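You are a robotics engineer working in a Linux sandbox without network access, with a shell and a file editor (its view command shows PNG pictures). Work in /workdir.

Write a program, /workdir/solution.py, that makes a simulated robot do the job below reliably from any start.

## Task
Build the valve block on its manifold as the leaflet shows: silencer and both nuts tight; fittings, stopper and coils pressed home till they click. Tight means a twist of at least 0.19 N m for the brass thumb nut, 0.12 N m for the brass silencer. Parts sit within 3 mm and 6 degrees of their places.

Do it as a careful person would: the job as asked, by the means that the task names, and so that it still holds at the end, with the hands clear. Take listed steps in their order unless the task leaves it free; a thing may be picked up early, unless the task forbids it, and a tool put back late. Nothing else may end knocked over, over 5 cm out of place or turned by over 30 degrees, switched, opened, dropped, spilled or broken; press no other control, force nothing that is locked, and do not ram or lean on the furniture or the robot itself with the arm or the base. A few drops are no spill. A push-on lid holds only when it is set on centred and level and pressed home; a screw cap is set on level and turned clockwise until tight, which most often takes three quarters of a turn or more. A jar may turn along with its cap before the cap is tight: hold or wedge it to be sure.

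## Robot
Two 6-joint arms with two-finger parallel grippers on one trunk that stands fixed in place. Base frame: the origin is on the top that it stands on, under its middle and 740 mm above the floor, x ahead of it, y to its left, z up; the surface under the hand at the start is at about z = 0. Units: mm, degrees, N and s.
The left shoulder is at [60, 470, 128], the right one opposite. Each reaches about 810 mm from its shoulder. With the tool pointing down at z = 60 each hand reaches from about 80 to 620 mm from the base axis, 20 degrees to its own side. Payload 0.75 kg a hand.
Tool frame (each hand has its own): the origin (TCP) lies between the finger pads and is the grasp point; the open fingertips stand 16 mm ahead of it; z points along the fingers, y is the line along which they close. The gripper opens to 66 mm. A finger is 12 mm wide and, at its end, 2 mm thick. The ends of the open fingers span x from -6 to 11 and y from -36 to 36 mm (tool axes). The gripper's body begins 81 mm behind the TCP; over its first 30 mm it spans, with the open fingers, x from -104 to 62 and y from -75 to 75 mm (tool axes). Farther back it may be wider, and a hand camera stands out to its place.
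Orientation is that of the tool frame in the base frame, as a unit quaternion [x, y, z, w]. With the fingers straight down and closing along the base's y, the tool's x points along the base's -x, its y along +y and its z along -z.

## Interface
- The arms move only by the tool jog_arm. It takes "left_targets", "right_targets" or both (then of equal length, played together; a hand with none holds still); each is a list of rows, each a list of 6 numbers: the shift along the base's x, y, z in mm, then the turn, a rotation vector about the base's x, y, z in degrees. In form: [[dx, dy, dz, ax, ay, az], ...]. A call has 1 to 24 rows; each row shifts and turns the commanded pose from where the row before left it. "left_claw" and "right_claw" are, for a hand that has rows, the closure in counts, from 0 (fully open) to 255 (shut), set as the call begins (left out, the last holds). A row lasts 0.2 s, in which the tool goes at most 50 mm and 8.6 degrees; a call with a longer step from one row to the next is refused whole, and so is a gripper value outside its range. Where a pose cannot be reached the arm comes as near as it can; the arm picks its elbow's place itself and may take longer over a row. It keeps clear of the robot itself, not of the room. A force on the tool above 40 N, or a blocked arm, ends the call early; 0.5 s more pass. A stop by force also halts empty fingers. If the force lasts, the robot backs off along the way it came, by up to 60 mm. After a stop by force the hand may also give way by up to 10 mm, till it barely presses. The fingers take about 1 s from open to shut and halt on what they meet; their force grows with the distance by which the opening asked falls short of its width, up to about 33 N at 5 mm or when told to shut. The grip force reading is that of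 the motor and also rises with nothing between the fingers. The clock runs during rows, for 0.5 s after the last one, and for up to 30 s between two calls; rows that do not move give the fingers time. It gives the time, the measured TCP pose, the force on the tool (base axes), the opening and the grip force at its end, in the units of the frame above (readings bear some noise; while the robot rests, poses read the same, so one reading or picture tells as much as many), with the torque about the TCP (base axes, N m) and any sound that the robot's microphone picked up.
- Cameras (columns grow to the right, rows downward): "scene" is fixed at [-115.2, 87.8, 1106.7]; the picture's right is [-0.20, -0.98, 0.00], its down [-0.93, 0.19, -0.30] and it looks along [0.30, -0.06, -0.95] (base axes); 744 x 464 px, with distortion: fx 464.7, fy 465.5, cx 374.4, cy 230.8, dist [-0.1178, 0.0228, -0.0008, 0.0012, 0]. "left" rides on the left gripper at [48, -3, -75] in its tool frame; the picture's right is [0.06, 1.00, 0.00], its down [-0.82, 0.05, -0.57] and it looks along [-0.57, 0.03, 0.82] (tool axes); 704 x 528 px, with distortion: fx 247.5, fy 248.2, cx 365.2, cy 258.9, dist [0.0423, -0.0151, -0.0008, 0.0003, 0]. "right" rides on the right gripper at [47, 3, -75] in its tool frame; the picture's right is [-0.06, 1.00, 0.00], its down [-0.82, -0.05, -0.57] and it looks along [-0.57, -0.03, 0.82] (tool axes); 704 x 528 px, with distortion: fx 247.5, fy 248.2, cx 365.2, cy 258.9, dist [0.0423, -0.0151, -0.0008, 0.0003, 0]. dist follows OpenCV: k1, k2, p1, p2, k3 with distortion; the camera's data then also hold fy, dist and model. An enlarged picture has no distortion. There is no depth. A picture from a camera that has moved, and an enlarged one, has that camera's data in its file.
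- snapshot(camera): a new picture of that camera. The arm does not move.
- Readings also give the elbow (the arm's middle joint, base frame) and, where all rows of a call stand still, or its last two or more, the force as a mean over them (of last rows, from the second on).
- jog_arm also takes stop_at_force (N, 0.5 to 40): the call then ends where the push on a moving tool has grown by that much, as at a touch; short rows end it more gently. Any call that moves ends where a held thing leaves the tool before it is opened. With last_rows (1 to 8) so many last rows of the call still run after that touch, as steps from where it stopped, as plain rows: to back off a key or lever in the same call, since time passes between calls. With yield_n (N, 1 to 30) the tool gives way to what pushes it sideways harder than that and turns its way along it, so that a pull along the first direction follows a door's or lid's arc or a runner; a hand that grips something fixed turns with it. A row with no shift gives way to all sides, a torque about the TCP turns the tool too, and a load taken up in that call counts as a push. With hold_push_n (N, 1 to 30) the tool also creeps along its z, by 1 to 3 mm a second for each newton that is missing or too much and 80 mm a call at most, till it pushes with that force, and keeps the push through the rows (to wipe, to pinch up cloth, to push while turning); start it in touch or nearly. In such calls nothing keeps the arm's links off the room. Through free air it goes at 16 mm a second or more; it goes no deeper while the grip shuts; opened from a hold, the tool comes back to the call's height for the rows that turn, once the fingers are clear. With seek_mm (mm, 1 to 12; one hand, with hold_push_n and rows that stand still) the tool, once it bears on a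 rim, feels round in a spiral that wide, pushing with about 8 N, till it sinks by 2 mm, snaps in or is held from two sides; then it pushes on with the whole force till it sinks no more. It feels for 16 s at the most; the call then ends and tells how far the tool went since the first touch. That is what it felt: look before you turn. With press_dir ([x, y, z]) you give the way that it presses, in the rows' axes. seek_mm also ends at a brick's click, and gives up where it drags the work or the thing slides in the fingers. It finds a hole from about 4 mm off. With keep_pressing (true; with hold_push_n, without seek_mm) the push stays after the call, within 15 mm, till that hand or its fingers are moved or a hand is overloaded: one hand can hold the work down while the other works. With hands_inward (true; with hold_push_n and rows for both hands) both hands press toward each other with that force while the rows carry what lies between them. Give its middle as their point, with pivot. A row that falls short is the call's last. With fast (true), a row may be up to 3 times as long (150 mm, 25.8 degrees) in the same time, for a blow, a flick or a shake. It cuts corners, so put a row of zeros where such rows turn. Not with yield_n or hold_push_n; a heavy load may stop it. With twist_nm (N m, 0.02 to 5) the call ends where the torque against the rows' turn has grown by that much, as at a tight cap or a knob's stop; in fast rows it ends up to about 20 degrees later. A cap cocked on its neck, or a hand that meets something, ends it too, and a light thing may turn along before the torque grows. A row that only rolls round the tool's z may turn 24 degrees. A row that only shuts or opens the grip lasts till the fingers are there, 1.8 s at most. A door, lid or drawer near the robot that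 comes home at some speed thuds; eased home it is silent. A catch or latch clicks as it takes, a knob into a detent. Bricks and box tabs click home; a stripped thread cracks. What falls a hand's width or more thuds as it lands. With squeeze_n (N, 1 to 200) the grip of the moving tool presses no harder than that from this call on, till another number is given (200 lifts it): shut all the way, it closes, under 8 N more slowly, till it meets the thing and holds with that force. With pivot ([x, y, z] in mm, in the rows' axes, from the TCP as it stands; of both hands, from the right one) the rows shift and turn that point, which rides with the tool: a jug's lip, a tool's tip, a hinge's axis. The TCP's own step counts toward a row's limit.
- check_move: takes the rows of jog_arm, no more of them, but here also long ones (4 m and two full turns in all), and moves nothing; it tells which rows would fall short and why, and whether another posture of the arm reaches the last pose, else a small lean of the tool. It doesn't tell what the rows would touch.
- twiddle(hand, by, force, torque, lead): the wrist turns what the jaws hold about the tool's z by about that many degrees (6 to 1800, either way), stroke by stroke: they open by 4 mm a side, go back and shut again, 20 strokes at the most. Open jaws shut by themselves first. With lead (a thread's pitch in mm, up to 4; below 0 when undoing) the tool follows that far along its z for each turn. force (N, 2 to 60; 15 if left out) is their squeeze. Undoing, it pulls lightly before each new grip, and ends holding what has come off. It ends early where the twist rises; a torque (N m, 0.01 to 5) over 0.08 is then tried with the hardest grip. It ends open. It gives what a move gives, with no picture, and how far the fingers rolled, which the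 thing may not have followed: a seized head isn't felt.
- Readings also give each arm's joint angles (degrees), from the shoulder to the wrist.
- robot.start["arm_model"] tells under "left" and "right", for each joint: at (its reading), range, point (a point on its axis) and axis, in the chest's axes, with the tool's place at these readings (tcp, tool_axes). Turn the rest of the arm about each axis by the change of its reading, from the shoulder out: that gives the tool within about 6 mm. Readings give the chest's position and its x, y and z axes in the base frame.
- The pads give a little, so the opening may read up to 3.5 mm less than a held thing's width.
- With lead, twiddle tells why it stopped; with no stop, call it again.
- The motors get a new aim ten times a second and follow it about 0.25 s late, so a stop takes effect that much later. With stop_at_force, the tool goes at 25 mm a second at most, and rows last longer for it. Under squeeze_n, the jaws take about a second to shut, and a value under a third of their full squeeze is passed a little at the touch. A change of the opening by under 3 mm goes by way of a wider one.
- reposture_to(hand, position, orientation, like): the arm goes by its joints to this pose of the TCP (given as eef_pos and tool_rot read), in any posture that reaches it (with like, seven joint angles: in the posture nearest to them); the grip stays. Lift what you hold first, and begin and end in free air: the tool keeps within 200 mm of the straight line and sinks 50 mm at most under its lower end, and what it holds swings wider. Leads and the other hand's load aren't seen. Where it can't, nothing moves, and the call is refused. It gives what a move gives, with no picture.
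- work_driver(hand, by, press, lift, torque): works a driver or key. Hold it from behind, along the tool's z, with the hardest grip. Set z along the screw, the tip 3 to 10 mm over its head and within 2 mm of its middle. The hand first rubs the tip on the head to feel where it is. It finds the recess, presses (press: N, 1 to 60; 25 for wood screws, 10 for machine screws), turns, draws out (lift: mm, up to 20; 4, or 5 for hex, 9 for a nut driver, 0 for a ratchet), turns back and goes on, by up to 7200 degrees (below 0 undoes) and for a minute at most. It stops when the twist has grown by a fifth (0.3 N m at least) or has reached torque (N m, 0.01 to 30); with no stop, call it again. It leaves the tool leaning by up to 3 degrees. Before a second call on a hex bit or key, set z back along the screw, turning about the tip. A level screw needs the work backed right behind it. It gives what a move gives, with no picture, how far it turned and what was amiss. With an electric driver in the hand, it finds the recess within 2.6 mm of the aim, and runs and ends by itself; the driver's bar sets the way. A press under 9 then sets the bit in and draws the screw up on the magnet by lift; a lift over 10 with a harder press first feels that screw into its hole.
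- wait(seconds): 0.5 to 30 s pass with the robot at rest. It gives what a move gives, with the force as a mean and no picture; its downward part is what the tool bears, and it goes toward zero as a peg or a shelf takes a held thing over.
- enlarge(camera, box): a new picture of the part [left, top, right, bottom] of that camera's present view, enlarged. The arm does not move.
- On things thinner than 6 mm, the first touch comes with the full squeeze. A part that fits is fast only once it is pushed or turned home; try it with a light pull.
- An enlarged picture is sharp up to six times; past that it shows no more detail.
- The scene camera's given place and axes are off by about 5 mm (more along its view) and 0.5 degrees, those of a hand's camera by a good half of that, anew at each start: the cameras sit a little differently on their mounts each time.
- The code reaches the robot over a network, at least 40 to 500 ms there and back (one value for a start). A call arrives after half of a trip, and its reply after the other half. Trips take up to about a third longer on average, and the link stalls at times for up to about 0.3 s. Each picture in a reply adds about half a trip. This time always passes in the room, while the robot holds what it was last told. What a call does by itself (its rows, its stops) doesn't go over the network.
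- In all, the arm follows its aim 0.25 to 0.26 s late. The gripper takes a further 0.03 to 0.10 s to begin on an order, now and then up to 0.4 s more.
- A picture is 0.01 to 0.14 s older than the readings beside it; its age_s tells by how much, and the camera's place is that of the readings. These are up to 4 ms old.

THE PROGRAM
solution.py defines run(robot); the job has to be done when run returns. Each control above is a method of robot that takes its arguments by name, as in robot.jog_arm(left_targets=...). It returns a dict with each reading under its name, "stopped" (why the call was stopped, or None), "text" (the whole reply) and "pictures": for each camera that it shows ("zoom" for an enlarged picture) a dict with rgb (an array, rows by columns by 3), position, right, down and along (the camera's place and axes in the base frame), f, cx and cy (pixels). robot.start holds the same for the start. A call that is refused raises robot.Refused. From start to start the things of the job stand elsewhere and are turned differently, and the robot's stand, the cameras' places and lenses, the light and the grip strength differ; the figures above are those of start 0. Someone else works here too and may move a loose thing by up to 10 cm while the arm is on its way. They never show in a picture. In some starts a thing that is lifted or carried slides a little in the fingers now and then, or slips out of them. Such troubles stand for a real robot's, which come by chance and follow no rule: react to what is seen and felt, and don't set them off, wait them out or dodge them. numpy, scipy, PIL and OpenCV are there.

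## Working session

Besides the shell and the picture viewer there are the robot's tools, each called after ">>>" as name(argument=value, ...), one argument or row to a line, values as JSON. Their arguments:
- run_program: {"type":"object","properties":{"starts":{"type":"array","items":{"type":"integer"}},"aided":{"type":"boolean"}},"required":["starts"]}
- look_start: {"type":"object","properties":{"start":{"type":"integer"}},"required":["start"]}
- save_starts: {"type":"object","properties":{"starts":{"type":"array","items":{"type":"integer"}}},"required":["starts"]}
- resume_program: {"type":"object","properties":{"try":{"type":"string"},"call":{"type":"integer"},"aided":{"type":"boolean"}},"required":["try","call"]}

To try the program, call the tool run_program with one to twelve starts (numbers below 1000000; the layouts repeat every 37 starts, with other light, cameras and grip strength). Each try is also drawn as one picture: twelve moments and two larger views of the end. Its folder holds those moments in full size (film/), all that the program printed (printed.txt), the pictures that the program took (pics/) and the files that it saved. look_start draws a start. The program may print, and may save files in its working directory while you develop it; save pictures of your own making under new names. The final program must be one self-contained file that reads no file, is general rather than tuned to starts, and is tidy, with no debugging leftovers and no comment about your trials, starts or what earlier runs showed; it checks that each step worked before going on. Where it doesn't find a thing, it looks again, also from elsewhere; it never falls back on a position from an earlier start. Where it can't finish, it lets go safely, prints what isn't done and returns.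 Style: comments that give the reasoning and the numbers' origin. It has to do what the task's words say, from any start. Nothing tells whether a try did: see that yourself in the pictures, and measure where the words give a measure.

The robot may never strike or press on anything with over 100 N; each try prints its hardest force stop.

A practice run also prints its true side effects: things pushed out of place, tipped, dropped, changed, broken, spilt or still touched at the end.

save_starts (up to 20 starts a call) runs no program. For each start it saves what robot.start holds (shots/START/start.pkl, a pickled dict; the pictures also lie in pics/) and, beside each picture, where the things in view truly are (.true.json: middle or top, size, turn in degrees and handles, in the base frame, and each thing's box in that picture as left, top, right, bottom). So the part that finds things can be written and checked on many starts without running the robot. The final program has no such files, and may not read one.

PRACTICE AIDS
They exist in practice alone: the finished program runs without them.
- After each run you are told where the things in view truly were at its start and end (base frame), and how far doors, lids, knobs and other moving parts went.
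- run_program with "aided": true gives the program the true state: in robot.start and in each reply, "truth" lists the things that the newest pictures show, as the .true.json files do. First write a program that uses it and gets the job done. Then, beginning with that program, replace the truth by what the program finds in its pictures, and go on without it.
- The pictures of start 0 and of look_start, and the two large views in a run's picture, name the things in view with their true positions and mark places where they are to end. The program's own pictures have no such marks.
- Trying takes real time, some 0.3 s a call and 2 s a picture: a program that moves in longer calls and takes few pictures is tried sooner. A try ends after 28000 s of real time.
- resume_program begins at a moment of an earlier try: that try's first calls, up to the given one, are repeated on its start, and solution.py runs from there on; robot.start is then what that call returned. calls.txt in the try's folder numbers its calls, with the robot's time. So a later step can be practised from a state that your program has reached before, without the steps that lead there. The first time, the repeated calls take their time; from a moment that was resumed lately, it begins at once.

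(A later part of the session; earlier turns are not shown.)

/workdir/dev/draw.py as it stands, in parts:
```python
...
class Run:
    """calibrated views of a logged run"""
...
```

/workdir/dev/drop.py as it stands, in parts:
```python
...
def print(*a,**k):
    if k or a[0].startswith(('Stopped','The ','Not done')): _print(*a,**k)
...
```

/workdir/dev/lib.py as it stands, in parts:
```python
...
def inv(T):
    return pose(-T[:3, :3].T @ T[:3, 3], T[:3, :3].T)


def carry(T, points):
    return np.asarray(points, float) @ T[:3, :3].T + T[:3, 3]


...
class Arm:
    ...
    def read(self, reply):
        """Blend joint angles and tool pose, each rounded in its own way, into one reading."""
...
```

```bash
cd /workdir; cat src/h_feel.py
```

```text
# ----------------------------------------------------------------------------------------------
# Feeling a part into its place
# ----------------------------------------------------------------------------------------------

SHOULDER = vec(0, 1, 0, 0, 0, 0)
PUSH = 8.0  # N; the joints' friction takes about three of them
GUESSES = np.stack(np.meshgrid(*[np.arange(-4, 4.01, 0.2)] * 2), -1).reshape(-1, 2)  # where a hole may truly be


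def swept(a, b):
    """How surely a stroke from a to b falls into a hole at each of the guesses; chamfers catch from about 0.7 mm."""
    along = np.clip((GUESSES - a) @ (b - a) / max((b - a) @ (b - a), 1e-9), 0, 1)
    return np.exp(-((GUESSES - a - along[:, None] * (b - a)) ** 2).sum(1) / 0.7 ** 2)


class Probe:
    """Moves a frame that rides with the tool (hold) toward the pose goal, in touch with things.

    The big joints stick and then jump by millimetres. So the shoulder only bears down, and the
    light wrist joints steer: a millimetre costs them just 0.3 degrees of lean.
    """

    def __init__(self, arm, hold, goal):
        self.arm, self.hold, self.goal = arm, hold, goal

    def pose(self):
        return self.arm.true_pose() @ self.hold

    def miss(self):
        return step_between(self.goal, self.pose())

    def jacobian(self):
        return self.arm.chain.jacobian(self.arm.q + self.arm.offset, self.pose()[:3, 3])

    def sidestep(self, shift, yaw=0.0):
        """The change of the joints for a level shift and a turn about the upright."""
        step, joints = np.zeros(6), [1, 3, 4, 5]
        step[joints] = np.linalg.solve(self.jacobian()[[0, 1, 2, 5]][:, joints], np.r_[shift, 0, yaw])
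        return step

    def pushing(self, force):
        arm = self.arm
        return arm.rest_aim(arm.q) + arm.push_aim(arm.q + arm.offset, -EZ * force, self.pose()[:3, 3])

    def send(self, aims):
        if not self.arm.send(aims):
            raise Trouble("the %s arm was stopped: %s" % (self.arm.hand, self.arm.why))

    def push(self, force):
        self.send([self.pushing(force)] * 2)

    def go_over(self, height, pace):
        self.arm.line(shifted(self.goal @ inv(self.hold), EZ * height), pace)

    def centre(self, height, within, yaw_within):
        """Steer so that landing at this height will hit the goal. A dying shake frees the wrist of its friction."""
        for _ in range(3):
            slope, miss = self.jacobian()[:3, 1], self.miss()
            shift = -miss[:2] - slope[:2] * (height - miss[2]) / slope[2]
            if norm(shift) < within and abs(miss[5]) < yaw_within:
                break
            step = self.sidestep(shift, -miss[5] * (yaw_within < 90)) * (1 - SHOULDER)
            aim, shake = self.arm.rest_aim(self.arm.q + step), np.where(step < 0, -1, 1) * vec(0, 0, 0, 0.25, 0.2, 0.3)
            self.send([aim + shake * size * (-1) ** k for k, size in enumerate(np.linspace(1.8, 0.5, 6))] + [aim])

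    def land(self, height):
        """Lower the shoulder alone, as if to go 3.5 mm under this height."""
        way = (self.miss()[2] - height + 3.5) / -self.jacobian()[2, 1]
        aim = self.arm.rest_aim(self.arm.q) + SHOULDER * STICK
        self.send([aim + SHOULDER * way * share for share in (0, 0.33, 0.66, 1)])

    def wiggle(self, rock):
        """Push while the wrist goes round a shrinking circle and rocks about the upright by so many degrees.

        A part that hangs on a rim, or has found one of its two pins, then slides down.
        """
        aim, turns = self.pushing(PUSH + 2), zip(np.linspace(0, 4 * np.pi, 11), np.linspace(1, 0.5, 11))
        self.send([aim + size * self.sidestep(3 * vec(np.cos(a), np.sin(a)), rock * np.sin(0.75 * a)) for a, size in turns] + [aim])

    def feel(self, caught, rock):
        """Drag the part to and fro until it sinks under the height caught; tell whether it did.

        Each stroke crosses the likeliest places not yet crossed. The aim runs ahead of the part
        on a leash, whose length adapts to the friction. A part that sinks a little or will not be
        dragged has snagged on something: more dragging would only jam it and tilt the hand.
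        """
        spread = (GUESSES ** 2).sum(1) / 2
        belief = np.exp(-spread / 0.9 ** 2) + 0.1 * np.exp(-spread / 1.8 ** 2)  # the cameras' errors, mostly and at worst
        strokes = [length * vec(np.cos(a), np.sin(a)) for a in np.arange(32) * np.pi / 16 for length in (1.5, 2.5, 3.5)]
        leash, drift, snagged = 2.0, np.zeros(2), True
        self.push(PUSH)
        for _ in range(20):
            before = self.miss()
            here = before[:2]
            if before[2] < caught or norm(here) > 6 or norm(before[3:5]) > 4:
                break
            if snagged:
                self.wiggle(rock)
                snagged = False
                self.arm.trace.append(self.miss()[:3])  # note
            else:
                stroke = max(strokes, key=lambda way: belief @ swept(here, here + way) / (3 + norm(way)))
                aim, step = self.pushing(PUSH), self.sidestep(stroke + unit(stroke) * leash + drift)
                self.send([aim + step * share for share in (0.5, 0.75, 1)])
                short = here + stroke - self.miss()[:2]
                leash, drift = np.clip(leash + 0.5 * short @ unit(stroke), 0.5, 4.5), np.clip(drift + 0.25 * short, -1.5, 1.5)
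                belief *= 1 - 0.4 * swept(here, here + stroke)
                snagged = short @ unit(stroke) > 0.75 * norm(stroke)
                self.arm.trace.append((*(here + stroke), *self.miss()[:3]))  # note
            belief *= 1 - 0.8 * swept(here, self.miss()[:2])
            snagged = snagged or self.miss()[2] < before[2] - 0.5
        return self.miss()[2] < caught and norm(self.miss()[:2]) < 6

    def sink(self, height):
        """Go down to this height, upright again, wherever the hole has put the part."""
        miss = self.miss()
        if miss[2] > height + 0.5:
            T = pose(self.goal[:3, 3] + (*miss[:2], height), rot(EZ * miss[5]) @ self.goal[:3, :3])
            self.arm.line(T @ inv(self.hold), 4)

    def press(self, forces, done):
        """Push ever harder until done(), or until the hand skids."""
        start = self.miss()
        for force in forces:
            if done() or norm((self.miss() - start)[:2]) > 3.5:
                break
            self.push(force)

    def relax(self):
        self.send([self.arm.rest_aim(self.arm.q)] * 2)


class Wrench:
    """Screws a part down with the fingers, by strokes of the wrist that begin at the pose home.

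    Under the full grip the fingers slip on a tight part at 0.2 to 0.4 N m, which is over what is
    asked and does the thread no harm. But a long or quick slip walks the hand off the part.
    """

    def __init__(self, arm, home, stroke, width, opening):
        self.arm, self.home, self.stroke, self.width, self.opening = arm, home, stroke, width, opening
        self.used, self.anchor = 0.0, None  # the degrees rolled since the fingers shut, and where they did
        self.idle = []  # the twists that the joint's friction alone has shown

    def walked(self):
        return norm((self.arm.true_pose()[:3, 3] - self.anchor)[:2])

    def come_back(self, sideways):
        """Return to the part if the hand is off by so much. The heads are 12 mm high, so height matters less."""
        back = (self.home - self.arm.true_pose())[:3, 3]
        if norm(back[:2]) > sideways or abs(back[2]) > 4:
            self.arm.line(shifted(self.arm.true_pose(), back), 3)

    def let_go(self):
        self.arm.grip(self.opening)
        self.come_back(2.0)

    def take(self):
        """Begin a stroke. The open hand rolls a little too far back, and shows its friction as it comes forward."""
        if self.used:
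            self.let_go()
        count = int(self.used / 22) + 2
        self.idle.append(self.arm.roll([-(self.used + 4) / count] * count + [2, 2]))
        self.come_back(4.0)
        self.arm.grip(0)
        self.used, self.anchor = 0.0, self.arm.true_pose()[:3, 3]
        if not -4.5 < self.arm.opening - self.width < 2.5:
            raise Trouble("the fingers shut to %.0f mm on a part %.0f mm wide" % (self.arm.opening, self.width))

    def turn(self, by, pace):
        """Roll on by up to so many degrees, pace a row. Gives how far it was, and the twist on the part."""
        if not self.idle or self.stroke - self.used < min(by, 8):
            self.take()
        by = min(by, self.stroke - self.used)
        count = int(np.ceil(by / pace))
        self.used += by
        return by, self.arm.roll([by / count] * count) - np.mean(self.idle[-8:])

    def slip(self):
        """Roll a new grip on by one facet, 30 degrees. Gives the twist at which it slipped; None if the part turned along.

        A part that turns along takes up to 0.1 N m, and the opening stands still. On one that
        is fast, the facets work the fingers and the twist peaks. A reading has 0.03 N m of noise.
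        """
        self.take()
        twists, openings = [], {self.arm.opening}
        while len(twists) < 2 or len(twists) < 8 and self.walked() < 4:
            twists.append(self.turn(4, 2)[1])
            openings.add(self.arm.opening)
        peak = np.convolve(twists, (0.5, 0.5), "valid").max()
        self.arm.trace.append(np.round([np.mean(twists), peak, len(openings)], 2))  # note
        return peak if peak > 0.145 and np.mean(twists) > (0.1 if len(openings) > 1 else 0.17) else None

    def screw(self, height, thread):
        """Run a part down from about this height and tighten it. Gives the twist that it took, or None if it never stopped."""
        twists = []
        while height > -2.5:  # the height is seen to about 1 mm
            by, twist = self.turn(*((90, 18) if height > 2.2 else (24, 6)))
            height -= by / 360 * thread.pitch
            self.arm.trace.append(round(twist, 2))  # note
            if twist > 0.12 or self.walked() > 3:
                for twist in iter(self.slip, None):
                    twists.append(twist)
                    # Each slip creeps the part a degree or two tighter, so a weak grip makes more of them.
                    if len(twists) >= np.interp(np.median(twists) - thread.twist, (0, 0.1), (14, 3)):
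                        self.arm.trace.append(np.round([height, *twists], 2))  # note
                        return np.mean(sorted(twists)[-2:])
                height -= 30 / 360 * thread.pitch
        return None
```

```bash
cd /workdir; cat src/i_job.py
```

```text
# ----------------------------------------------------------------------------------------------
# The job
# ----------------------------------------------------------------------------------------------

class Seat:
    """A part's place on the manifold.

    The part meets its hole or its pins entry mm over that place, and is surely in once it is lower
    than caught. There it either slides home, or clicks, or is screwed. base is the seat under it,
    where the part goes on to another part and not on to the manifold.
    """

    def __init__(self, name, kind, at, entry, caught=None, clicks=False, thread=None, base=None):
        self.name, self.kind, self.T, self.entry, self.caught = name, kind, pose(at), entry, caught or entry - 4.5
        self.clicks, self.thread, self.base = clicks, thread, base
        self.part, self.fast, self.done, self.doubt = None, not (clicks or thread), False, None

    def height(self):
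        """How far over its place the part was last seen."""
        return self.part.T[2, 3] - DECK - self.T[2, 3]

    def holds(self, miss, slack):
        """Whether a part that is seen so far from its place (shift and turn) is in its hole or on its pins."""
        yaw = 180 if self.kind.round else 1.0 if self.kind is STRAP else 3.5
        return (-4 - slack < miss[2] < self.caught + 1 and norm(miss[:2]) < 2.5 + slack
                and norm(miss[3:5]) < (2.5 if self.kind is STRAP else 4.5) + slack and abs(miss[5]) < yaw + slack / 4)


class Thread:
    """pitch in mm, the twist that counts as tight in N m, and the height for the fingertips over the seat."""

    def __init__(self, pitch, twist, tips):
        self.pitch, self.twist, self.tips = pitch, twist, tips


def leaflet_steps():
    """The seats in the leaflet's order; stations are counted from the left.

    The silencer's thread begins 4 mm down its hole. The strap's middle sinks half way if only one end is on its stud.
    """
    stations = list(enumerate(STATIONS, 1))
    valves = [Seat(kind.name, kind, (0, y, 8), 8) for kind, y in zip(VALVES, STATIONS)]
    return [Seat("silencer", SILENCER, (FRONT, EXHAUST, -8), 8, 5.7, thread=Thread(1.25, 0.12, 13.0)),
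            *[Seat("fitting %d" % k, FITTING, (FRONT, y, -10), 10, clicks=True) for k, y in stations[:3]],
            Seat("stopper", STOPPER, (FRONT, STATIONS[3], -10), 10, clicks=True),
            *[Seat("seal %d" % k, SEAL, (0, y, 0), 16) for k, y in stations],
            *valves,
            Seat("strap", STRAP, (POSTS[0][0], 0, 36), 24, 9),
            *[Seat(side + " nut", NUT, (x, y, 46), 14, thread=Thread(1.0, 0.19, 8.5)) for side, (x, y) in zip(("left", "right"), POSTS)],
            *[Seat("coil %d" % k, COIL, (STEM, y, 36), 18, clicks=True, base=valves[k - 1]) for k, y in stations[:3]]]


def clicked(arm):
    """Whether the last thing heard was a snap; a part that comes out again pops."""
    return arm.sounds.rfind("snap") > arm.sounds.rfind("pop")


class Job:
    def __init__(self, robot):
        self.seats = leaflet_steps()
        stock = collections.Counter([RACK] + [seat.kind for seat in self.seats])
        self.cell = Cell(robot)
        self.finder, self.planner = Finder(self.cell, stock), Planner(self.cell)
        self.busy = None  # the hold that is being tried

    def place_of(self, seat):
        return self.cell.manifold.T @ seat.T

    def bodies_near(self, point, but):
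        return bodies_of([thing for thing in self.finder.standing() if thing not in but and norm(thing.middle() - point) < 200])

    def over(self, arm, tool, height):
        self.cell.travel(arm, arm.joints_for(shifted(tool, EZ * height)))

    # Taking and leaving

    def pick(self, part, hold):
        arm, cell, self.busy = hold.arm, self.cell, hold
        arm.set_claw(OPEN)
        self.over(arm, hold.tool, HOVER)
        self.finder.pinpoint(arm, part)
        T = min(stances(part.kind, part.T), key=lambda stance: norm(change_between(hold.T, stance)[3:]))
        tool, change = T @ hold.grasp.G, change_between(hold.T, T)
        if (norm(change[:3]) > 10 or norm(change[3:]) > 12 or arm.margin(arm.joints_for(tool)) < 0
                or cell.room(part, T).clearance(tool, hold.opening, cap=2.0, floor=-20.0) < 0.5):
            raise Changed("the %s does not lie as it seemed to" % part.name)
        tool = shifted(tool, EZ * max(0, 0.5 + part.shape.bottom(T) - lowest_of(fingers_at(tool, hold.opening))))
        arm.set_claw(hold.opening)
        arm.line(shifted(tool, EZ * 10), 14)
        arm.line(tool, 4)
        miss = change_between(tool, arm.true_pose())
        if norm(miss[:3]) > 5:
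            raise Trouble("the fingers stopped %.0f mm from their place at the %s" % (norm(miss[:3]), part.name))
        arm.grip(0)
        cell.note("gripped", part.name, miss[:3], arm.opening, arm.reply[arm.hand + "_grip_force"])
        if not -4.5 < arm.opening - hold.grasp.width < 2.5:  # the pads give by up to 3.5 mm
            raise Trouble("the fingers shut to %.0f mm on the %s" % (arm.opening, part.name))
        place = inv(arm.true_pose()) @ T
        arm.held, arm.width = part, hold.grasp.width
        arm.hold = shifted(place, -EY * (place @ hold.grasp.G)[1, 3])  # shutting fingers centre it
        arm.rise(HOVER)

    def look_in_hand(self, arm, beside=()):
        """Measure how the part sits in the fingers. Gives the view, and whether it sits as was thought."""
        part = arm.held
        view = self.cell.look(arm, np.vstack([*beside, around(carry(arm.true_pose() @ arm.hold, part.shape.middle), part.shape.radius + 8)]))
        tool, pads = arm.true_pose(), inv(arm.hold) @ pose((0, 0, 10))
        # Between flat pads a part can slide along them and swivel about the closing axis, and little else.
        fit = fit_near_or_far(view, part.shape, [tool @ arm.hold], (1.2, 1, 1.2, 1, 3, 1.5), (4, 1, 4, 1.5, 10, 2),
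                              blockers=self.bodies_near(tool[:3, 3], [part]), pivot=pads)
        self.cell.note("in hand", part.name, fit.support, fit.count, change_between(tool @ arm.hold @ pads, fit.T @ pads), arm.opening)
        if fit.support < 0.35:
            return view, False
        if part.kind is STRAP:  # one end shows, aslant: only its width in an enlarged picture tells how far off it is
            end = carry(fit.T, EZ * 10 - EY * 103 * np.sign(arm.hold[0, 1]))
            closer = Fit(self.cell.look(arm, around(end, 13)), part.shape, fit.T, (1.5, 0.3, 0.4, 0.2, 0.5, 0.3), pivot=pads)
            self.cell.note("far end", closer.support, closer.count, change_between(fit.T @ pads, closer.T @ pads))
            fit = closer if closer.support > 0.7 else fit
        change = change_between(arm.hold, inv(tool) @ fit.T)
        arm.hold = inv(tool) @ fit.T
        return view, norm(change[:3]) < 4 and norm(change[3:]) < 5

    def release(self, probe, opening):
        arm = probe.arm
        probe.relax()
        arm.held.T, arm.held = probe.pose(), None
        arm.grip(opening)
        arm.rise(HOVER)
        arm.grip(OPEN)

    def set_down(self, hold):
        """Stand the held part on the table, after a look that the spot is still bare."""
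        arm, self.busy = hold.arm, hold
        for _ in range(3):
            self.over(arm, hold.T @ inv(arm.hold), HOVER)
            self.look_in_hand(arm)
            self.finder.observe(arm)
            tool = hold.T @ inv(arm.hold)
            if (arm.margin(arm.joints_for(tool)) > 0
                    and self.cell.room(arm.held).clearance(tool, hold.opening, arm.load(np.eye(4)), 2.0, -20.0) > 1):
                break
            hold = self.planner.spot_for(arm, hold.T[:3, 3])
        else:
            raise Trouble("no bare spot was found for the %s" % arm.held.name)
        probe, part = Probe(arm, arm.hold, hold.T), arm.held
        probe.go_over(10, 14)
        probe.go_over(3, 4)
        probe.land(0)
        probe.push(6)
        self.cell.note("set down", part.name, probe.miss())
        self.release(probe, hold.opening)
        part.T = shifted(hold.T, (part.T - hold.T)[:3, 3] * (1, 1, 0))

    # Seating

    def sight(self, view, seat, beside):
        """The seat's pose as this view shows it, so that the arm's own errors cancel."""
        S = seen = self.place_of(seat)
        steps = [(self.cell.manifold, MANIFOLD_MARKS, (1.5, 1.5, 1.5, 0.3, 0.3, 0.3))]
        if seat.base:  # a valve has a little play on its pins, but is too small to tell its own distance
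            steps.append((seat.base.part, seat.base.kind.shape, (1, 1, 0.1, 0.1, 0.1, 0.3)))
        for base, shape, spread in steps:
            place = inv(base.T) @ S
            fit = Fit(view, shape, seen @ inv(place), spread, self.bodies_near(S[:3, 3], [base, seat.part]) + beside, place)
            self.cell.note("sight", fit.support, fit.count, change_between(S, fit.T @ place))
            seen = fit.T @ place if fit.support > 0.4 else seen
        return seen

    def insert(self, hold, seat):
        """Feel the held part into its seat, take it as far down as it goes, and let go of it."""
        arm, part, S, self.busy = hold.arm, hold.arm.held, self.place_of(seat), hold
        for _ in range(5):
            self.over(arm, hold.T @ inv(arm.hold), seat.entry + 25)
            view, steady = self.look_in_hand(arm, [around(S[:3, 3] + EZ * seat.entry, 40)])
            if not steady:
                hold = self.planner.at_seat(seat, part, **self.planner.as_held(arm)).best(0)
                if not hold:
                    raise Changed("the %s has slid too far in the fingers" % part.name)
                continue
            probe = Probe(arm, arm.hold, self.sight(view, seat, arm.load(arm.true_pose())) @ inv(S) @ hold.T)
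            arm.sounds = ""
            if self.enter(probe, seat):
                break
            probe.relax()
            arm.rise(seat.entry + 25 - probe.miss()[2])
        else:
            raise Trouble("the %s did not go in" % part.name)
        part.seat, seat.part = seat, part
        self.release(probe, hold.opening)
        seat.fast = clicked(arm) if seat.clicks else not seat.thread

    def enter(self, probe, seat):
        """One attempt at finding the seat; tells whether the part is in."""
        # Holes 40 mm apart allow over a degree of yaw; those of the strap, 200 mm apart, a quarter of one.
        within = (0.4, 0.15) if seat.kind is STRAP else (0.6, 180 if seat.kind.round else 0.5)
        probe.go_over(seat.entry + 4, 8)
        probe.centre(seat.entry, *within)
        self.cell.note("centred", probe.miss())
        probe.land(seat.entry)
        probe.arm.trace = [probe.miss()[:3]]  # note
        found = probe.feel(seat.caught, 0 if seat.kind.round else 2)
        self.cell.note("felt", found, probe.miss(), "tool", probe.arm.true_pose()[:3, :3].T @ (probe.miss()[:3] * (1, 1, 0)), len(probe.arm.trace) - 1, *[vec(*t).round(1) for t in probe.arm.trace])
        if found and not seat.thread:
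            probe.sink(3.0 if seat.clicks else 1.5)
            self.cell.note("sunk", probe.miss())
        if found and not clicked(probe.arm):  # the hand also sinks where the part only swivels in the fingers
            self.look_in_hand(probe.arm)
            probe.hold = probe.arm.hold
            self.cell.note("before release", probe.miss())
            found = seat.holds(probe.miss(), 1.0)
        if found and seat.clicks:  # one that stays high and silent stands on a rim, and would fall if let go
            probe.press((8, 8, 11, 14, 18), lambda: clicked(probe.arm))
            found = clicked(probe.arm) or probe.miss()[2] < seat.entry / 2 - 1
        elif found and seat.thread:
            probe.push(PUSH)
        self.cell.note("pressed", found, probe.miss(), probe.arm.sounds)
        return found

    def height_in(self, arm, seat):
        """How far over its seat a part is seen from where the hand is; None if it is not seen to be in."""
        part, S = seat.part, self.place_of(seat)
        view = self.cell.look(arm, around(S[:3, 3] + EZ * seat.entry / 2, max(45, part.shape.radius + 10)))
        seen = self.sight(view, seat, [(solid, shifted(S, EZ * height)) for solid in part.shape.solids for height in (0, seat.entry)])
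        others, yaw = self.bodies_near(S[:3, 3], [part]), 0.01 if part.kind.round else 1.0
        fit = fit_near_or_far(view, part.shape, [shifted(seen, EZ * height) for height in np.arange(0, seat.entry + 1, 4)],
                              (0.8, 0.8, 2, 1.5, 1.5, yaw), (4, 4, 6, 7, 7, 5 * yaw), blockers=others, pivot=np.eye(4), grow=-0.5)
        miss, foreign = change_between(seen, fit.T), self.finder.tints(arm, view).foreign(part.shape, fit.T, others)
        self.cell.note("height", seat.name, fit.support, fit.count, foreign, miss)
        plain = fit.support > 0.55 and foreign < 0.25
        part.fitted = S @ inv(seen) @ fit.T if plain else None
        if plain and seat.holds(miss, 0.0):
            part.T, part.error = shifted(S, EZ * max(miss[2], 0)), fit.T[:3, 3] - S[:3, 3] - EZ * max(miss[2], 0)
            return miss[2]
        part.error = seen[:3, 3] - S[:3, 3]
        return None

    def inspect(self, seat, arm):
        """How far over its seat a part is, looking from elsewhere if need be. One that is not in counts as loose again."""
        part, target, fitted = seat.part, self.place_of(seat)[:3, 3] + EZ * seat.entry, None
        arm = arm or min(self.cell.arms, key=lambda arm: norm(arm.true_pose()[:3, 3] - target))
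        for attitude in (None, (0, 10), (60, 0), (-60, 0), (0, 35)):
            if attitude or norm(arm.true_pose()[:3, 3] - target) > 130:
                goal = self.cell.viewpoint(arm, target, 110 + part.shape.radius, *(attitude or (0, 0)))
                if goal is None:
                    continue
                self.cell.travel(arm, goal)
            height = self.height_in(arm, seat)
            if height is not None:
                return height
            if fitted is not None and part.fitted is not None and norm(change_between(fitted, part.fitted)[:3]) < 3:
                break  # two views agree that it is askew
            fitted = fitted if part.fitted is None else part.fitted
        part.seat = seat.part = None
        if fitted is None:
            self.finder.lose(part)
        else:
            part.T = fitted
        raise Trouble("the %s is not in its seat" % part.name)

    def press_home(self, seat):
        """Push on a part's top with the tips of the shut fingers."""
        top = seat.kind.shape.top()
        pokes = [Grasp(pose(EZ * top - R[:, 2] * TIP, R), 0.0) for R in [rot(EY * lean) @ DOWN for lean in range(-30, 31, 5)]]
        holds = self.planner.at_seat(seat, seat.part, grasps=pokes)
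        hold = self.busy = min(filter(None, map(holds.best, range(holds.bound.size))), key=lambda hold: hold.cost, default=None)
        if not hold:
            raise Trouble("no hand can press on the %s" % seat.name)
        arm = hold.arm
        self.over(arm, hold.tool, seat.entry + 25)
        self.height_in(arm, seat)
        height = seat.height()
        probe = Probe(arm, inv(hold.grasp.G), shifted(hold.T, seat.part.error))
        arm.grip(0)
        arm.sounds = ""
        probe.go_over(height + 3, 8)
        probe.centre(height, 1.0, 180)
        probe.land(height)
        probe.press((8, 11, 14, 18, 23, 28) if seat.clicks else (8, 8, 11, 11), lambda: clicked(arm))
        self.cell.note("poked", probe.miss(), arm.sounds)
        # A part that takes 28 N at its full depth had clicked before, though it was not heard.
        seat.fast = seat.fast or clicked(arm) or height < 0.8
        probe.relax()
        arm.rise(HOVER)
        arm.grip(OPEN)
        return arm

    def longest_stroke(self, seat, opening):
        """The upright hold from which a hand can roll farthest round a part, and how far that is."""
        room, rolls, best = self.cell.room(seat.part), np.arange(-164, 165, 4), (0, 0, None)
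        grasp, S = Grasp(pose(EZ * (seat.thread.tips + TIP), DOWN), opening), self.place_of(seat)
        for arm in self.cell.arms:
            low, high = (arm.joints_for(shifted(S @ grasp.G, EZ * rise)) * vec(1, 1, 1, 1, 1, 0) for rise in (0, seat.kind.shape.height))
            margin = min(arm.margin(low), arm.margin(high), 20)
            if margin > -0.99:
                tools = [arm.true_pose(low + vec(0, 0, 0, 0, 0, roll)) for roll in rolls]
                for free, run in itertools.groupby(tools, lambda tool: room.clearance(tool, opening, cap=3.0) > 2.5):
                    run = list(run)
                    stroke = 4 * (len(run) - 2)  # the first step is kept for the wrist's run-up
                    if free and stroke > 0 and stroke + margin > best[0]:
                        best = (stroke + margin, stroke, Hold(arm, grasp, run[1] @ inv(grasp.G), opening, 0))
        if best[1] < 20:
            raise Trouble("no hand has room to turn the %s" % seat.name)
        return best[2], best[1]

    def tighten(self, seat):
        width = seat.kind.grips[0][1]
        hold, stroke = self.longest_stroke(seat, width + 8)
        arm, self.busy = hold.arm, hold
        arm.set_claw(OPEN)
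        self.over(arm, hold.tool, seat.kind.shape.height)
        self.height_in(arm, seat)
        wrench = Wrench(arm, shifted(hold.tool, seat.part.error), stroke, width, hold.opening)
        arm.set_claw(hold.opening)
        arm.line(shifted(wrench.home, EZ * 10), 10)
        arm.line(wrench.home, 4)
        arm.trace = []  # note
        twist = wrench.screw(seat.height(), seat.thread)
        self.cell.note("twists", arm.hand, stroke, np.round(wrench.idle, 2), vec(wrench.walked()), *arm.trace)
        seat.fast = twist is not None
        seat.doubt = "the fingers slipped at %.2f N m" % twist if seat.fast and twist < seat.thread.twist else None
        wrench.let_go()
        arm.rise(HOVER)
        arm.grip(OPEN)
        return arm

    def finish(self, seat, arm):
        """See that a part in its seat is right down and fast, and work at it until it is.

        Its height is seen to about 1 mm, so the task's 3 mm are not used up before pressing has been tried.
        """
        for allowed in (1.8, 2.2, 2.6, 2.6):
            if self.inspect(seat, arm) < allowed and seat.fast:
                seat.part.T, seat.done = self.place_of(seat), True
                return
            arm = self.tighten(seat) if seat.thread else self.press_home(seat)
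        raise Trouble("the %s does not go home" % seat.name)

    # The whole

    def fetch(self, seat):
        """Bring a part one move nearer to this seat. Gives the arm that did."""
        finder = self.finder
        finder.search([seat.kind], 6 if finder.loose(seat.kind) else 24)
        parts = finder.loose(seat.kind)
        if not parts:
            raise Trouble("no %s was found" % seat.kind.name)
        on_top = [part for part in parts if part.middle()[2] > DECK + 3 and norm(part.middle() - self.cell.manifold.middle()) < 140]
        try:
            move = self.planner.plan(on_top or parts, seat)
        except Trouble:  # they may lie otherwise than was thought
            for part in on_top or parts:
                finder.forget(part)
            raise
        self.cell.note("==", seat.name, move.part.name, move.part.T, move.take.arm.hand, "lean", move.take.grasp.lean, "w", move.take.grasp.width, "cost", move.cost, "home" if move.home else move.leave.T)
        self.pick(move.part, move.take)
        if move.home:
            self.insert(move.leave, seat)
        else:
            self.set_down(move.leave)
        return move.take.arm

    def recover(self, trouble):
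        """After trouble, leave the hands empty, open and clear of the work."""
        hold, self.busy = self.busy, None
        if not hold:
            return
        arm = hold.arm
        if not isinstance(trouble, (Changed, Dropped)):
            self.planner.failed[arm].append(hold.tool)
        for _ in range(3):
            try:
                if arm.held and arm.opening < 4:
                    part, arm.held = arm.held, None
                    part.T = arm.true_pose() @ arm.hold
                    self.finder.lose(part)
                if arm.held:
                    arm.rise(30)
                    self.set_down(self.planner.spot_for(arm, arm.true_pose()[:3, 3]))
                else:
                    arm.grip(max(arm.opening, min(hold.opening, arm.opening + 8)))
                    arm.rise(HOVER)
                    arm.grip(OPEN)
                return
            except Trouble as further:
                trouble = further
                self.cell.note("TROUBLE again", trouble)
        raise trouble

    def fill(self, seat):
        for _ in range(12):
            try:
                arm = None if seat.part else self.fetch(seat)
                if seat.part:
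                    self.finish(seat, arm)
                self.busy = None
                if seat.done:
                    return
            except Trouble as trouble:
                print("%s: %s" % (seat.name, trouble))
                self.cell.note("TROUBLE", trouble)
                self.recover(trouble)
        raise Trouble("the %s could not be fitted" % seat.name)

    def work(self):
        self.cell.calibrate()
        self.finder.search(list(self.finder.stock), 14)
        for seat in self.seats:
            self.fill(seat)

    def stand_back(self):
        for arm in self.cell.arms:
            self.cell.park(arm)


def run(robot):
    job = Job(robot)
    for step in (job.work, job.stand_back):
        try:
            step()
        except (Trouble, robot.Refused) as trouble:
            print("Stopped: %s." % trouble)
    for seat in job.seats:
        if seat.doubt:
            print("The %s may not be tight: %s." % (seat.name, seat.doubt))
    left = [seat.name for seat in job.seats if not seat.done]
    print("Not done: %s." % ", ".join(left) if left else "The valve block is built.")
```

```bash
cd /workdir; for f in dev/full.py dev/drop.py dev/off.py dev/tumble.py dev/restore.py tools/res.sh tools/build.py dev/draw.py dev/drops.py; do echo "=== $f"; cat $f; done; ls runs | tail -30
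```

```text
=== dev/full.py
import traceback
_run=run;_init=Job.__init__;JOBS=[]
def _keep(self,robot): _init(self,robot);JOBS.append(self)
Job.__init__=_keep
_fill=Job.fill
def _fill2(self,seat):
    dump_cal(self.cell);dump_cal(self.cell,'state_%d.pkl'%(len(self.cell.robot.log)-1));self.cell.robot.save();_fill(self,seat)
Job.fill=_fill2
_print=print
def print(*a,**k):
    if k or a[0].startswith(('Stopped','The ','Not done')): _print(*a,**k)
def run(robot):
    robot=Log(robot)
    try: _run(robot)
    except Exception: traceback.print_exc(file=NOTES);NOTES.flush();_print('CRASH')
    finally:
        robot.save()
        if JOBS and JOBS[0].cell.manifold: dump_cal(JOBS[0].cell)
=== dev/drop.py
import traceback
_run=run;_init=Job.__init__;JOBS=[]
def _keep(self,robot): _init(self,robot);JOBS.append(self)
Job.__init__=_keep
_fill=Job.fill
def _fill2(self,seat):
    dump_cal(self.cell);dump_cal(self.cell,'state_%d.pkl'%(len(self.cell.robot.log)-1));self.cell.robot.save();_fill(self,seat)
Job.fill=_fill2
_print=print
def print(*a,**k):
    if k or a[0].startswith(('Stopped','The ','Not done')): _print(*a,**k)
def run(robot):
    robot=Log(robot)
    try: _run(robot)
    except Exception: traceback.print_exc(file=NOTES);NOTES.flush();_print('CRASH')
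    finally:
        robot.save()
        if JOBS and JOBS[0].cell.manifold: dump_cal(JOBS[0].cell)

# ---- stress test of the recovery: let go of parts in mid-carry (practice only) ----
STRESS=dict(share=0.4,armed=False,rng=None)
_go=Cell.go
def _go2(self,arm,goal):
    if arm.held and STRESS['armed'] and not np.isnan(goal).any():
        path=self.route(arm,goal);rng=STRESS['rng']
        near=[k for k,q in enumerate(path) if (abs(carry(inv(self.manifold.T),arm.true_pose(q)[:3,3])[:2]-(-15,0))<(75,140)).all()]
        k=int(rng.choice(near)) if near and rng.random()<0.6 else int(rng.integers(len(path)))
        STRESS['armed']=False
        arm.follow(path[:k+1])
        self.note("DROP",arm.held.name,inv(self.manifold.T)@arm.true_pose()@arm.hold)
        arm.set_claw(min(arm.width+3,66));arm.follow(path[k:k+3]);arm.grip(0);arm.grip(0)
        self.note("DROP did not fall")
    _go(self,arm,goal)
Cell.go=_go2
def _tighten(self,seat):
    seat.fast=True;seat.skip=True
    return None
_finish=Job.finish
def _finish2(self,seat,arm):
    if seat.thread:
        self.inspect(seat,arm);seat.done=True
    else: _finish(self,seat,arm)
Job.finish=_finish2
_fill3=Job.fill
_fetch=Job.fetch
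class GiveUp(Exception): pass
def _fetch2(self,seat):
    seat.tries=getattr(seat,'tries',0)+1
    if seat.tries>7 or getattr(seat,'unfound',0)>1: raise GiveUp()
    try: return _fetch(self,seat)
    except Trouble as t:
        if 'was found' in str(t): seat.unfound=getattr(seat,'unfound',0)+1
        raise
Job.fetch=_fetch2
def _fill4(self,seat):
    if STRESS['rng'] is None: STRESS['rng']=np.random.default_rng(int(abs(sum(self.cell.robot.start['left_eef_pos'])*1000))+SALT)
    STRESS['armed']=STRESS['rng'].random()<STRESS['share']
    try: _fill3(self,seat)
    except GiveUp:
        self.cell.note("TROUBLE GAVE UP",seat.name)
        if seat.kind in (SEAL,STRAP,*VALVES): raise Trouble('gave up')
Job.fill=_fill4
SALT=1
=== dev/off.py
# a Job from a saved state, with no robot
from draw import *
import time
class Fake:
    Refused=RuntimeError
    def __init__(s,start): s.start=start
    def check_move(s,**k): return {'text':'fine'}
def offline(run,call=None,before=None):
    R=Run(run);calls=sorted(int(f.split('_')[-1][:-4]) for f in glob.glob(R.d+'state_*.pkl'))
    if call is None: call=calls[before]
    else: call=max(c for c in calls if c<=call)
    st=pickle.load(open(R.d+'state_%d.pkl'%call,'rb'));job=Job(Fake(R.start));c=job.cell
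    for a in c.arms: a.offset,a.mount=st['arms'][a.hand]
    kinds={k.name:k for k in job.finder.stock};fixed={'manifold':MANIFOLD,'leaflet':STAND,"leaflet's foot":STAND_FOOT}
    for n,T in st['things']:
        if n in kinds: c.things.append(Part(kinds[n],T))
        elif n in fixed: c.things.append(Thing(n,fixed[n],T))
        if n=='manifold': c.manifold=c.things[-1]
    for s in job.seats:
        for p in job.finder.loose(s.kind):
            if norm(p.T[:3,3]-job.place_of(s)[:3,3])<8 and not s.part: p.seat,s.part=s,p;s.done=s.fast=True
    return R,job
=== dev/tumble.py
# tumble.py n seed [kind]: planner alone, on parts that lie in odd rests
from off import *
import sys
rng=np.random.default_rng(int(sys.argv[2]));runs=[d.split('/')[-1] for d in sorted(glob.glob('/workdir/runs/029*')) if '42' not in d]
for it in range(int(sys.argv[1])):
    k=int(rng.choice([0,1,4,5,9,10,12,13,14,16,18]));run=runs[rng.integers(len(runs))]
    if len(sys.argv)>3: k=int(rng.choice(list(map(int,sys.argv[3].split(',')))))
    R,job=offline(run,before=k);seat=job.seats[k];kind=seat.kind;c=job.cell
    for p in job.finder.loose(kind): c.things.remove(p)
    r=int(rng.integers(1,len(kind.rests)));cloud=cKDTree(np.vstack([carry(t.T,t.shape.skin) for t in c.things]))
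    while True:
        T=pose((rng.uniform(100,500),rng.uniform(-400,400),0),rot(EZ*rng.uniform(0,360)))@kind.rests[r]
        if cloud.query(carry(T,kind.shape.skin))[0].min()>3 and c.manifold.shape.solids[0].distance(carry(inv(c.manifold.T),T[:3,3]))>5: break
    part=Part(kind,T);c.things.append(part);out='%s %s rest %d t%.0f (%.0f %.0f):'%(run[4:],seat.name,r,tilt_of(T),*part.middle()[:2]);t0=time.process_time()
    for step in range(6):
        try: m=job.planner.plan([part],seat)
        except Trouble as t: out+=' FAIL '+str(t);break
        lean=lambda h:angle_between(h.tool[:3,2],-EZ)
        out+=' [%s%s %.0f>%.0f c%.0f %s]'%('' if m.part is part else 'other ',m.take.arm.hand[0],lean(m.take),lean(m.leave),m.cost,'HOME' if m.home else 't%.0f'%tilt_of(m.leave.T))
        if m.home: break
        m.part.T=m.leave.T if m.part.kind is not STRAP or tilt_of(m.leave.T)>70 else pose(m.leave.T[:3,3]*(1,1,0),rot(EZ*(heading(m.leave.T[:3,1])-90)))
    else: out+=' FAIL loop'
    print(out,'%.0fs'%(time.process_time()-t0),flush=True)
=== dev/restore.py
def restore(robot,run,file):
    """a Job as it stood in an earlier run"""
    d='/workdir/runs/'+run+'/';first=pickle.load(open(d+'log.pkl','rb'))[0][2];st=pickle.load(open(d+file,'rb'))
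    for h in ('left','right'): first['pictures'][h]['rgb']=np.zeros((528,704,3),np.uint8)
    robot.start=first;robot=Log(robot);job=Job(robot);c=job.cell
    r=robot.wait(seconds=0.5)
    for a in c.arms:
        a.offset,a.mount=st['arms'][a.hand];a.read(r);a.find_aim();a.set_claw(a.opening)
    kinds={k.name:k for k in job.finder.stock};fixed={'manifold':MANIFOLD,'leaflet':STAND,"leaflet's foot":STAND_FOOT}
    for n,T in st['things']:
        if n in kinds: c.things.append(Part(kinds[n],T))
        elif n in fixed: c.things.append(Thing(n,fixed[n],T))
        if n=='manifold': c.manifold=c.things[-1]
    for s in job.seats:
        for p in job.finder.loose(s.kind):
            if norm(p.T[:3,3]-job.place_of(s)[:3,3])<8 and not s.part: p.seat,s.part=s,p;s.done=s.fast=True
    job.finder.doubt*=.05
    return robot,job
=== tools/res.sh
#!/bin/bash
# res.sh RUN_startN STATE NSEATS : build a program that goes on from a dumped state
cat > /workdir/dev/res.py <<X
exec(open('/workdir/dev/restore.py').read())
def run(robot):
  try:
    robot,job=restore(robot,'$1','state_$2.pkl')
    for seat in [s for s in job.seats if not s.done][:$3]:
        dump_cal(job.cell);job.fill(seat)
  except Exception:
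    import traceback;traceback.print_exc(file=NOTES);NOTES.flush()
  robot.save();dump_cal(job.cell)
X
cd /workdir && python3 tools/build.py dev/res.py
=== tools/build.py
import glob,sys,re
src=''.join(open(f).read() for f in sorted(glob.glob('/workdir/src/*.py')))
open('/workdir/dev/lib.py','w').write(src)
if len(sys.argv)>1 and sys.argv[1]=='final':
    out=''.join(l for l in src.splitlines(True) if not l.rstrip().endswith('# note') and not re.match(r'\s*(self\.)?(cell\.)?note\(',l))
    compile(out,'s','exec');open('/workdir/solution.py','w').write(out)
elif len(sys.argv)>1: open('/workdir/solution.py','w').write(src+'\n\n'+open('/workdir/dev/devtools.py').read()+'\n\n'+open(sys.argv[1]).read())
=== dev/draw.py
from lib import *
import json,pickle,glob
np.set_printoptions(suppress=True,linewidth=200,precision=2)
def load(f):
    p=json.load(open(f[:-4]+'.json')); p['rgb']=cv2.imread(f)[...,::-1].copy(); return p
def overlay(im,view,shape,T,col=(0,255,0),s=1,blockers=()):
    pts,_=shape.edges(carry(inv(T),view.T[:3,3]),3/view.scale_at(carry(T,shape.middle)))
    W=carry(T,pts);W=W[~view.hidden(W,list(view.blockers)+list(blockers),0)]
    for u,v in view.project(W):
        if 0<=u<view.size[0] and 0<=v<view.size[1]: cv2.circle(im,(int(((u+.5)*s-.5)*16),int(((v+.5)*s-.5)*16)),8,col,-1,cv2.LINE_AA,4)
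    return im
def save(im,f='/tmp/m.png'): cv2.imwrite(f,im[...,::-1])
def grid(ims,cols):
    H=max(i.shape[0] for i in ims);W=max(i.shape[1] for i in ims);m=np.zeros((H*(-(-len(ims)//cols)),W*cols,3),np.uint8)
    for k,i in enumerate(ims): m[k//cols*H:k//cols*H+i.shape[0],k%cols*W:k%cols*W+i.shape[1]]=i
    return m
class Run:
    """calibrated views of a logged run"""
    def __init__(s,d):
        s.d=d='/workdir/runs/'+d+'/';s.log=pickle.load(open(d+'log.pkl','rb'));s.start=s.log[0][2]
        for h in ('left','right'): s.start['pictures'][h]['rgb']=np.zeros((528,704,3),np.uint8)
        s.cal=pickle.load(open(d+'cal.pkl','rb'));s.M=s.cal['M'];s.A={h:Arm(s,h) for h in ('left','right')}
        for h,a in s.A.items(): a.offset,a.mount=s.cal['arms'][h]
        s.pics=[];last=s.start
        for i,(n,k,r) in enumerate(s.log):
            if 'left_opening' in r: last=r
            if n in('snapshot','enlarge') and k['camera']!='scene': s.pics.append((i,k['camera'],last[k['camera']+'_opening'],list(r['pictures'])[0]))
        fs=sorted((f for f in glob.glob(d+'pics/*.png') if '/000_' not in f and 'scene' not in f),key=lambda f:int(f.split('/')[-1].split('_')[0]))
        s.files=fs
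    def view(s,j):
        i,h,o,c=s.pics[j];a=s.A[h];p=load(s.files[j]);a.read_camera(p);v=View(p,a.true_pose()@a.mount);v.blockers=fingers_at(a.true_pose(),o);v.hand=h;v.tool=a.true_pose();return v
=== dev/drops.py
# drops.py RUN: each drop and what followed until the seat was filled
import sys,glob,re
for pat in sys.argv[1:]:
  for d in sorted(glob.glob('/workdir/runs/%s*'%pat)):
    print('##',d.split('/')[-1]);out=None;seat=None
    for l in open(d+'/notes.txt'):
        c=l.split()[0]
        m=re.search(r' == (silencer|stopper|strap|\w+ \w+) (.*?) @\((\S+) (\S+) (\S+) h\S+ t(\d+)\).* (home|@.* t(\d+)\))$',l)
        if m:
            if m[1]!=seat and out: print(out);out=None
            seat=m[1]
            if out: out+=' | %s z%.0f t%s>%s'%(c,float(m[5]),m[6],m[8] or 'home')
        m=re.search(r'DROP (.*?) @\((\S+) (\S+) (\S+)',l)
        if m:
            if out: print(out)
            out='%s %s (%.0f %.0f %.0f)'%(c,seat,*map(float,m.groups()[1:]))
        m=re.search(r'TROUBLE (.*)',l)
        if m and 'slipped out' not in m[1]:
            t=re.sub(r'\b(the|was|is|to|its|as|it|at|can|of)\b ?','',m[1])[:32]
            if out: out+=' !'+t
            else: print('   ',c,t)
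        if 'Error' in l: print(l)
    if out: print(out)
027_start23
027_start24
027_start25
027_start26
027_start27
027_start28
027_start29
027_start30
028_start15
028_start2
028_start32
028_start33
028_start34
028_start35
028_start36
028_start4
028_start6
028_start8
029_start1
029_start12
029_start22
029_start30
029_start32
029_start33
029_start34
029_start35
029_start36
029_start39
029_start4
029_start42
```

```bash
cd /workdir; grep -H "slipped out" runs/0{19,20,21,23,24,25,26,27,29}*/notes.txt 2>/dev/null | cut -c1-160; cat dev/devtools.py; cat dev/cmd.py; cat dev/near.py
```

```text
runs/020_start1/notes.txt:c609 t884 cpu47 TROUBLE again the strap slipped out of the fingers
runs/020_start3/notes.txt:c725 t872 cpu52 TROUBLE again the strap slipped out of the fingers
runs/020_start5/notes.txt:c536 t994 cpu44 TROUBLE the yellow valve slipped out of the fingers
runs/025_start2/notes.txt:c559 t851 cpu43 TROUBLE the green valve slipped out of the fingers
runs/027_start23/notes.txt:c637 t948 cpu56 TROUBLE the strap slipped out of the fingers
runs/027_start23/notes.txt:c710 t1065 cpu64 TROUBLE the thumb nut slipped out of the fingers
runs/029_start30/notes.txt:c833 t891 cpu66 TROUBLE the yellow valve slipped out of the fingers
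runs/029_start34/notes.txt:c578 t860 cpu49 TROUBLE the yellow valve slipped out of the fingers
runs/029_start42/notes.txt:c840 t1555 cpu71 TROUBLE the thumb nut slipped out of the fingers
import pickle, time, os
np.set_printoptions(suppress=True,linewidth=200,precision=2)
class Log:
    def __init__(s,robot): s.r=robot; s.log=[('start',{},s.slim(robot.start))]; s.start=robot.start; s.Refused=robot.Refused
    def slim(s,r):
        r=dict(r); r['pictures']={c:{k:v for k,v in p.items() if k!='rgb'} for c,p in r.get('pictures',{}).items()}; return r
    def __getattr__(s,n):
        def f(**k):
            r=getattr(s.r,n)(**k); s.log.append((n,k,s.slim(r))); return r
        return f
    def save(s): pickle.dump(s.log,open('log.pkl','wb'))
NOTES=open('notes.txt','w') if 'runs' in os.getcwd() else None
def _short(v):
    if isinstance(v,np.ndarray) and v.shape==(4,4): return '@(%.1f %.1f %.1f h%.0f t%.0f)'%(*v[:3,3],heading(v[:3,0] if abs(v[2,2])>.7 else v[:3,2]),angle_between(v[:3,2],EZ))
    if isinstance(v,(float,np.floating)): return '%.2f'%v
    return str(v)
def _note(self,*values):
    log=self.robot.log;t=next((r['time'] for _,_,r in log[::-1] if 'time' in r),0)
    print('c%d t%.0f cpu%.0f'%(len(log)-1,t,time.process_time()),*map(_short,values),file=NOTES,flush=True)
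Cell.note=_note
def dump_cal(c,f='cal.pkl'): pickle.dump(dict(s=[(a.hand,)+tuple(r) for a,*r in c.sightings],M=c.manifold.T,arms={a.hand:(a.offset,a.mount) for a in c.arms},things=[(t.name,t.T) for t in c.things]),open(f,'wb'))
# cmd.py run hand a b: the controller's command (sum of rows) against the readings, in joints
from draw import *
import sys
R=Run(sys.argv[1]);h=sys.argv[2];a=R.A[h];C=a.chain.forward(a.rest_aim(a.chain.start))[0];C[:3,:3]=DOWN
for i,(n,k,r) in enumerate(R.log[:int(sys.argv[4])+1]):
    if n!='jog_arm' or h+'_targets' not in k: continue
    rows=np.array(k[h+'_targets']);ang=min(angle_between(s*rows[0,3:],C[:3,2]) for s in (1,-1)) if not rows[:,:3].any() and norm(rows[0,3:])>1 else -1
    for row in rows: C=pose(C[:3,3]+row[:3],rot(row[3:])@C[:3,:3])
    a.read(r)
    if r['stopped'] or 'out of reach' in r['text']: print(i,'RESET',r['stopped'],r['text'][-200:].replace('\n',' '));C=a.chain.forward(a.rest_aim(a.q))[0]
    if i>=int(sys.argv[3]) and len(rows)>3: print(i,len(rows),'o%.0f'%a.opening,carry(inv(R.M),a.true_pose()[:3,3]).round(1),'q',a.q[[1,2,5]].round(1),'cmd-rest',(a.chain.solve(C)-a.rest_aim(a.q)).round(1),'axis %.1f'%ang)
# near.py run:call:x,y,z[:radius] ...  crop of the sharpest picture after a call that shows a point (base frame)
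from draw import *
import sys
ims=[]
for spec in sys.argv[1:]:
    r,cs,p,*rad=spec.split(':');R=Run(r);a,b=map(int,cs.split('-'));p=vec(*map(float,p.split(',')));rad=float(rad[0]) if rad else 60
    best=[]
    for j,pic in enumerate(R.pics):
        if a<=pic[0]<=b:
            v=R.view(j)
            if v.inside(v.project(p),15) and carry(inv(v.T),p)[2]>0 and not v.hidden(p[None],v.blockers,5)[0]: best.append((v.scale_at(p),j))
    if not best: print('none',spec);continue
    j=max(best)[1];v=R.view(j);s=v.scale_at(p)*rad;c=v.project(p);k=170/s
    im=cv2.warpAffine(v.rgb,np.array([[k,0,170-k*c[0]],[0,k,170-k*c[1]]]),(340,340),flags=cv2.INTER_AREA);cv2.putText(im,'%s c%d'%(r[4:].replace('start','s'),R.pics[j][0]),(3,16),0,.55,(255,0,0),2);ims.append(im)
save(grid(ims,4))
```

```bash
cd /workdir; cat > dev/slips.py <<'E'
# when and where real slips-out happened
from draw import *
import re
for d in sorted(glob.glob('/workdir/runs/0[12]*')):
    if '028' in d or not os.path.exists(d+'/notes.txt') if (os:=__import__('os')) else 0: continue
    L=open(d+'/notes.txt').read().splitlines()
    for i,l in enumerate(L):
        if 'slipped out' in l:
            g=next(x for x in L[i::-1] if ' gripped ' in x);c0,c1=int(g.split()[0][1:]),int(l.split()[0][1:])
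            R=Run(d.split('/')[-1]);print(d.split('/')[-1],l[:90],'|',g[:70])
            for n,k,r in R.log[c0:c1+1][-5:]:
                h=next((h for h in ('left','right') if h+'_targets' in k),None)
                if h: print('    ',n,len(k[h+'_targets']),'t%.1f'%r['time'],carry(inv(R.M),r[h+'_eef_pos']).round(),r[h+'_opening'],r['stopped'],r.get('heard'))
E
cd dev; python3 slips.py
```

```text
017_start5 c509 t940 cpu47 TROUBLE the blanking block slipped out of the fingers | c508 t938 cpu47 gripped blanking block [ 1.1  -0.02  0.26] 21.20 23.50
     jog_arm 1 t938.0 [-101.  400.    1.] 21.2 None None
     jog_arm 6 t940.1 [-102.  400.   46.] 0.2 None None
017_start5 c1200 t2107 cpu81 TROUBLE the strap slipped out of the fingers | c1198 t2103 cpu81 gripped strap [0.85 0.16 0.27] 17.50 24.20
     jog_arm 1 t2102.8 [-134.   77.   -3.] 17.5 None None
     jog_arm 6 t2105.2 [-135.   76.   39.] 0.2 stopped in row 6 (right hand): the held thing left the tool; the commanded pose is now the measured one None
020_start1 c609 t884 cpu47 TROUBLE again the strap slipped out of the fingers | c588 t852 cpu46 gripped strap [-0.23  0.   -0.83] 18.00 20.00
     jog_arm 6 t880.5 [-18.  41. 105.] 17.7 None None
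     jog_arm 5 t882.5 [-20.  40. 144.] 0.2 stopped in row 5 (left hand): the held thing left the tool; the commanded pose is now the measured one None
020_start3 c725 t872 cpu52 TROUBLE again the strap slipped out of the fingers | c713 t855 cpu51 gripped strap [ 1.   -0.32 -1.16] 17.60 32.80
     jog_arm 6 t866.2 [-11.  45. 110.] 17.2 None None
     jog_arm 5 t868.1 [-13.  42. 132.] 17.2 None None
     jog_arm 10 t870.1 [  2.  57. 165.] 0.0 stopped in row 4 (left hand): the held thing left the tool; the commanded pose is now the measured one None
020_start5 c536 t994 cpu44 TROUBLE the yellow valve slipped out of the fingers | c534 t990 cpu44 gripped yellow valve [ 0.48 -0.28 -0.42] 21.00 23.90
     jog_arm 1 t989.6 [-184.  167.   10.] 21.0 None None
     jog_arm 6 t992.1 [-184.  167.   49.] 0.0 stopped in row 6 (right hand): the held thing left the tool; the commanded pose is now the measured one None
025_start2 c559 t851 cpu43 TROUBLE the green valve slipped out of the fingers | c556 t845 cpu43 gripped green valve [ 0.62  0.15 -0.35] 21.00 32.90
     jog_arm 1 t845.1 [112. 113.   7.] 21.0 None None
     jog_arm 6 t847.1 [111. 114.  46.] 21.0 None None
     jog_arm 16 t849.3 [ 87.  89. 132.] 0.0 stopped in row 7 (left hand): the held thing left the tool; the commanded pose is now the measured one None
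027_start23 c637 t948 cpu56 TROUBLE the strap slipped out of the fingers | c634 t942 cpu56 gripped strap [-0.42 -0.46 -1.16] 17.70 26.00
     jog_arm 1 t941.5 [ 74. 256.  -8.] 17.7 None None
     jog_arm 6 t943.5 [ 73. 259.  33.] 17.7 None None
     jog_arm 18 t946.2 [ 58. 105. 113.] 0.0 stopped in row 10 (left hand): the held thing left the tool; the commanded pose is now the measured one thud
027_start23 c710 t1065 cpu64 TROUBLE the thumb nut slipped out of the fingers | c707 t1058 cpu64 gripped thumb nut [-0.53  0.58 -0.11] 24.70 25.80
     jog_arm 1 t1058.4 [-150.   27.   -2.] 24.7 None None
     jog_arm 6 t1060.3 [-150.   30.   40.] 24.7 None None
     jog_arm 11 t1063.0 [-13.  99. 127.] 0.4 stopped in row 10 (left hand): the held thing left the tool; the commanded pose is now the measured one None
029_start30 c833 t891 cpu66 TROUBLE the yellow valve slipped out of the fingers | c831 t887 cpu66 gripped yellow valve [-0.11  0.21  0.58] 20.80 33.30
     jog_arm 1 t886.9 [-273.  147.    3.] 20.8 None None
     jog_arm 6 t889.1 [-272.  148.   49.] 0.0 stopped in row 6 (left hand): the held thing left the tool; the commanded pose is now the measured one None
029_start34 c578 t860 cpu49 TROUBLE the yellow valve slipped out of the fingers | c577 t858 cpu49 gripped yellow valve [0.6  1.79 0.07] 21.20 23.80
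     jog_arm 1 t858.4 [-147.   39.    6.] 21.2 None None
     jog_arm 6 t860.2 [-147.   39.   45.] 1.1 None None
029_start42 c840 t1555 cpu71 TROUBLE the thumb nut slipped out of the fingers | c839 t1553 cpu71 gripped thumb nut [ 1.06 -0.9  -1.2 ] 24.90 26.60
     jog_arm 1 t1552.9 [ 126. -174.   -1.] 24.9 None None
     jog_arm 6 t1554.9 [ 124. -176.   41.] 0.0 None None
```

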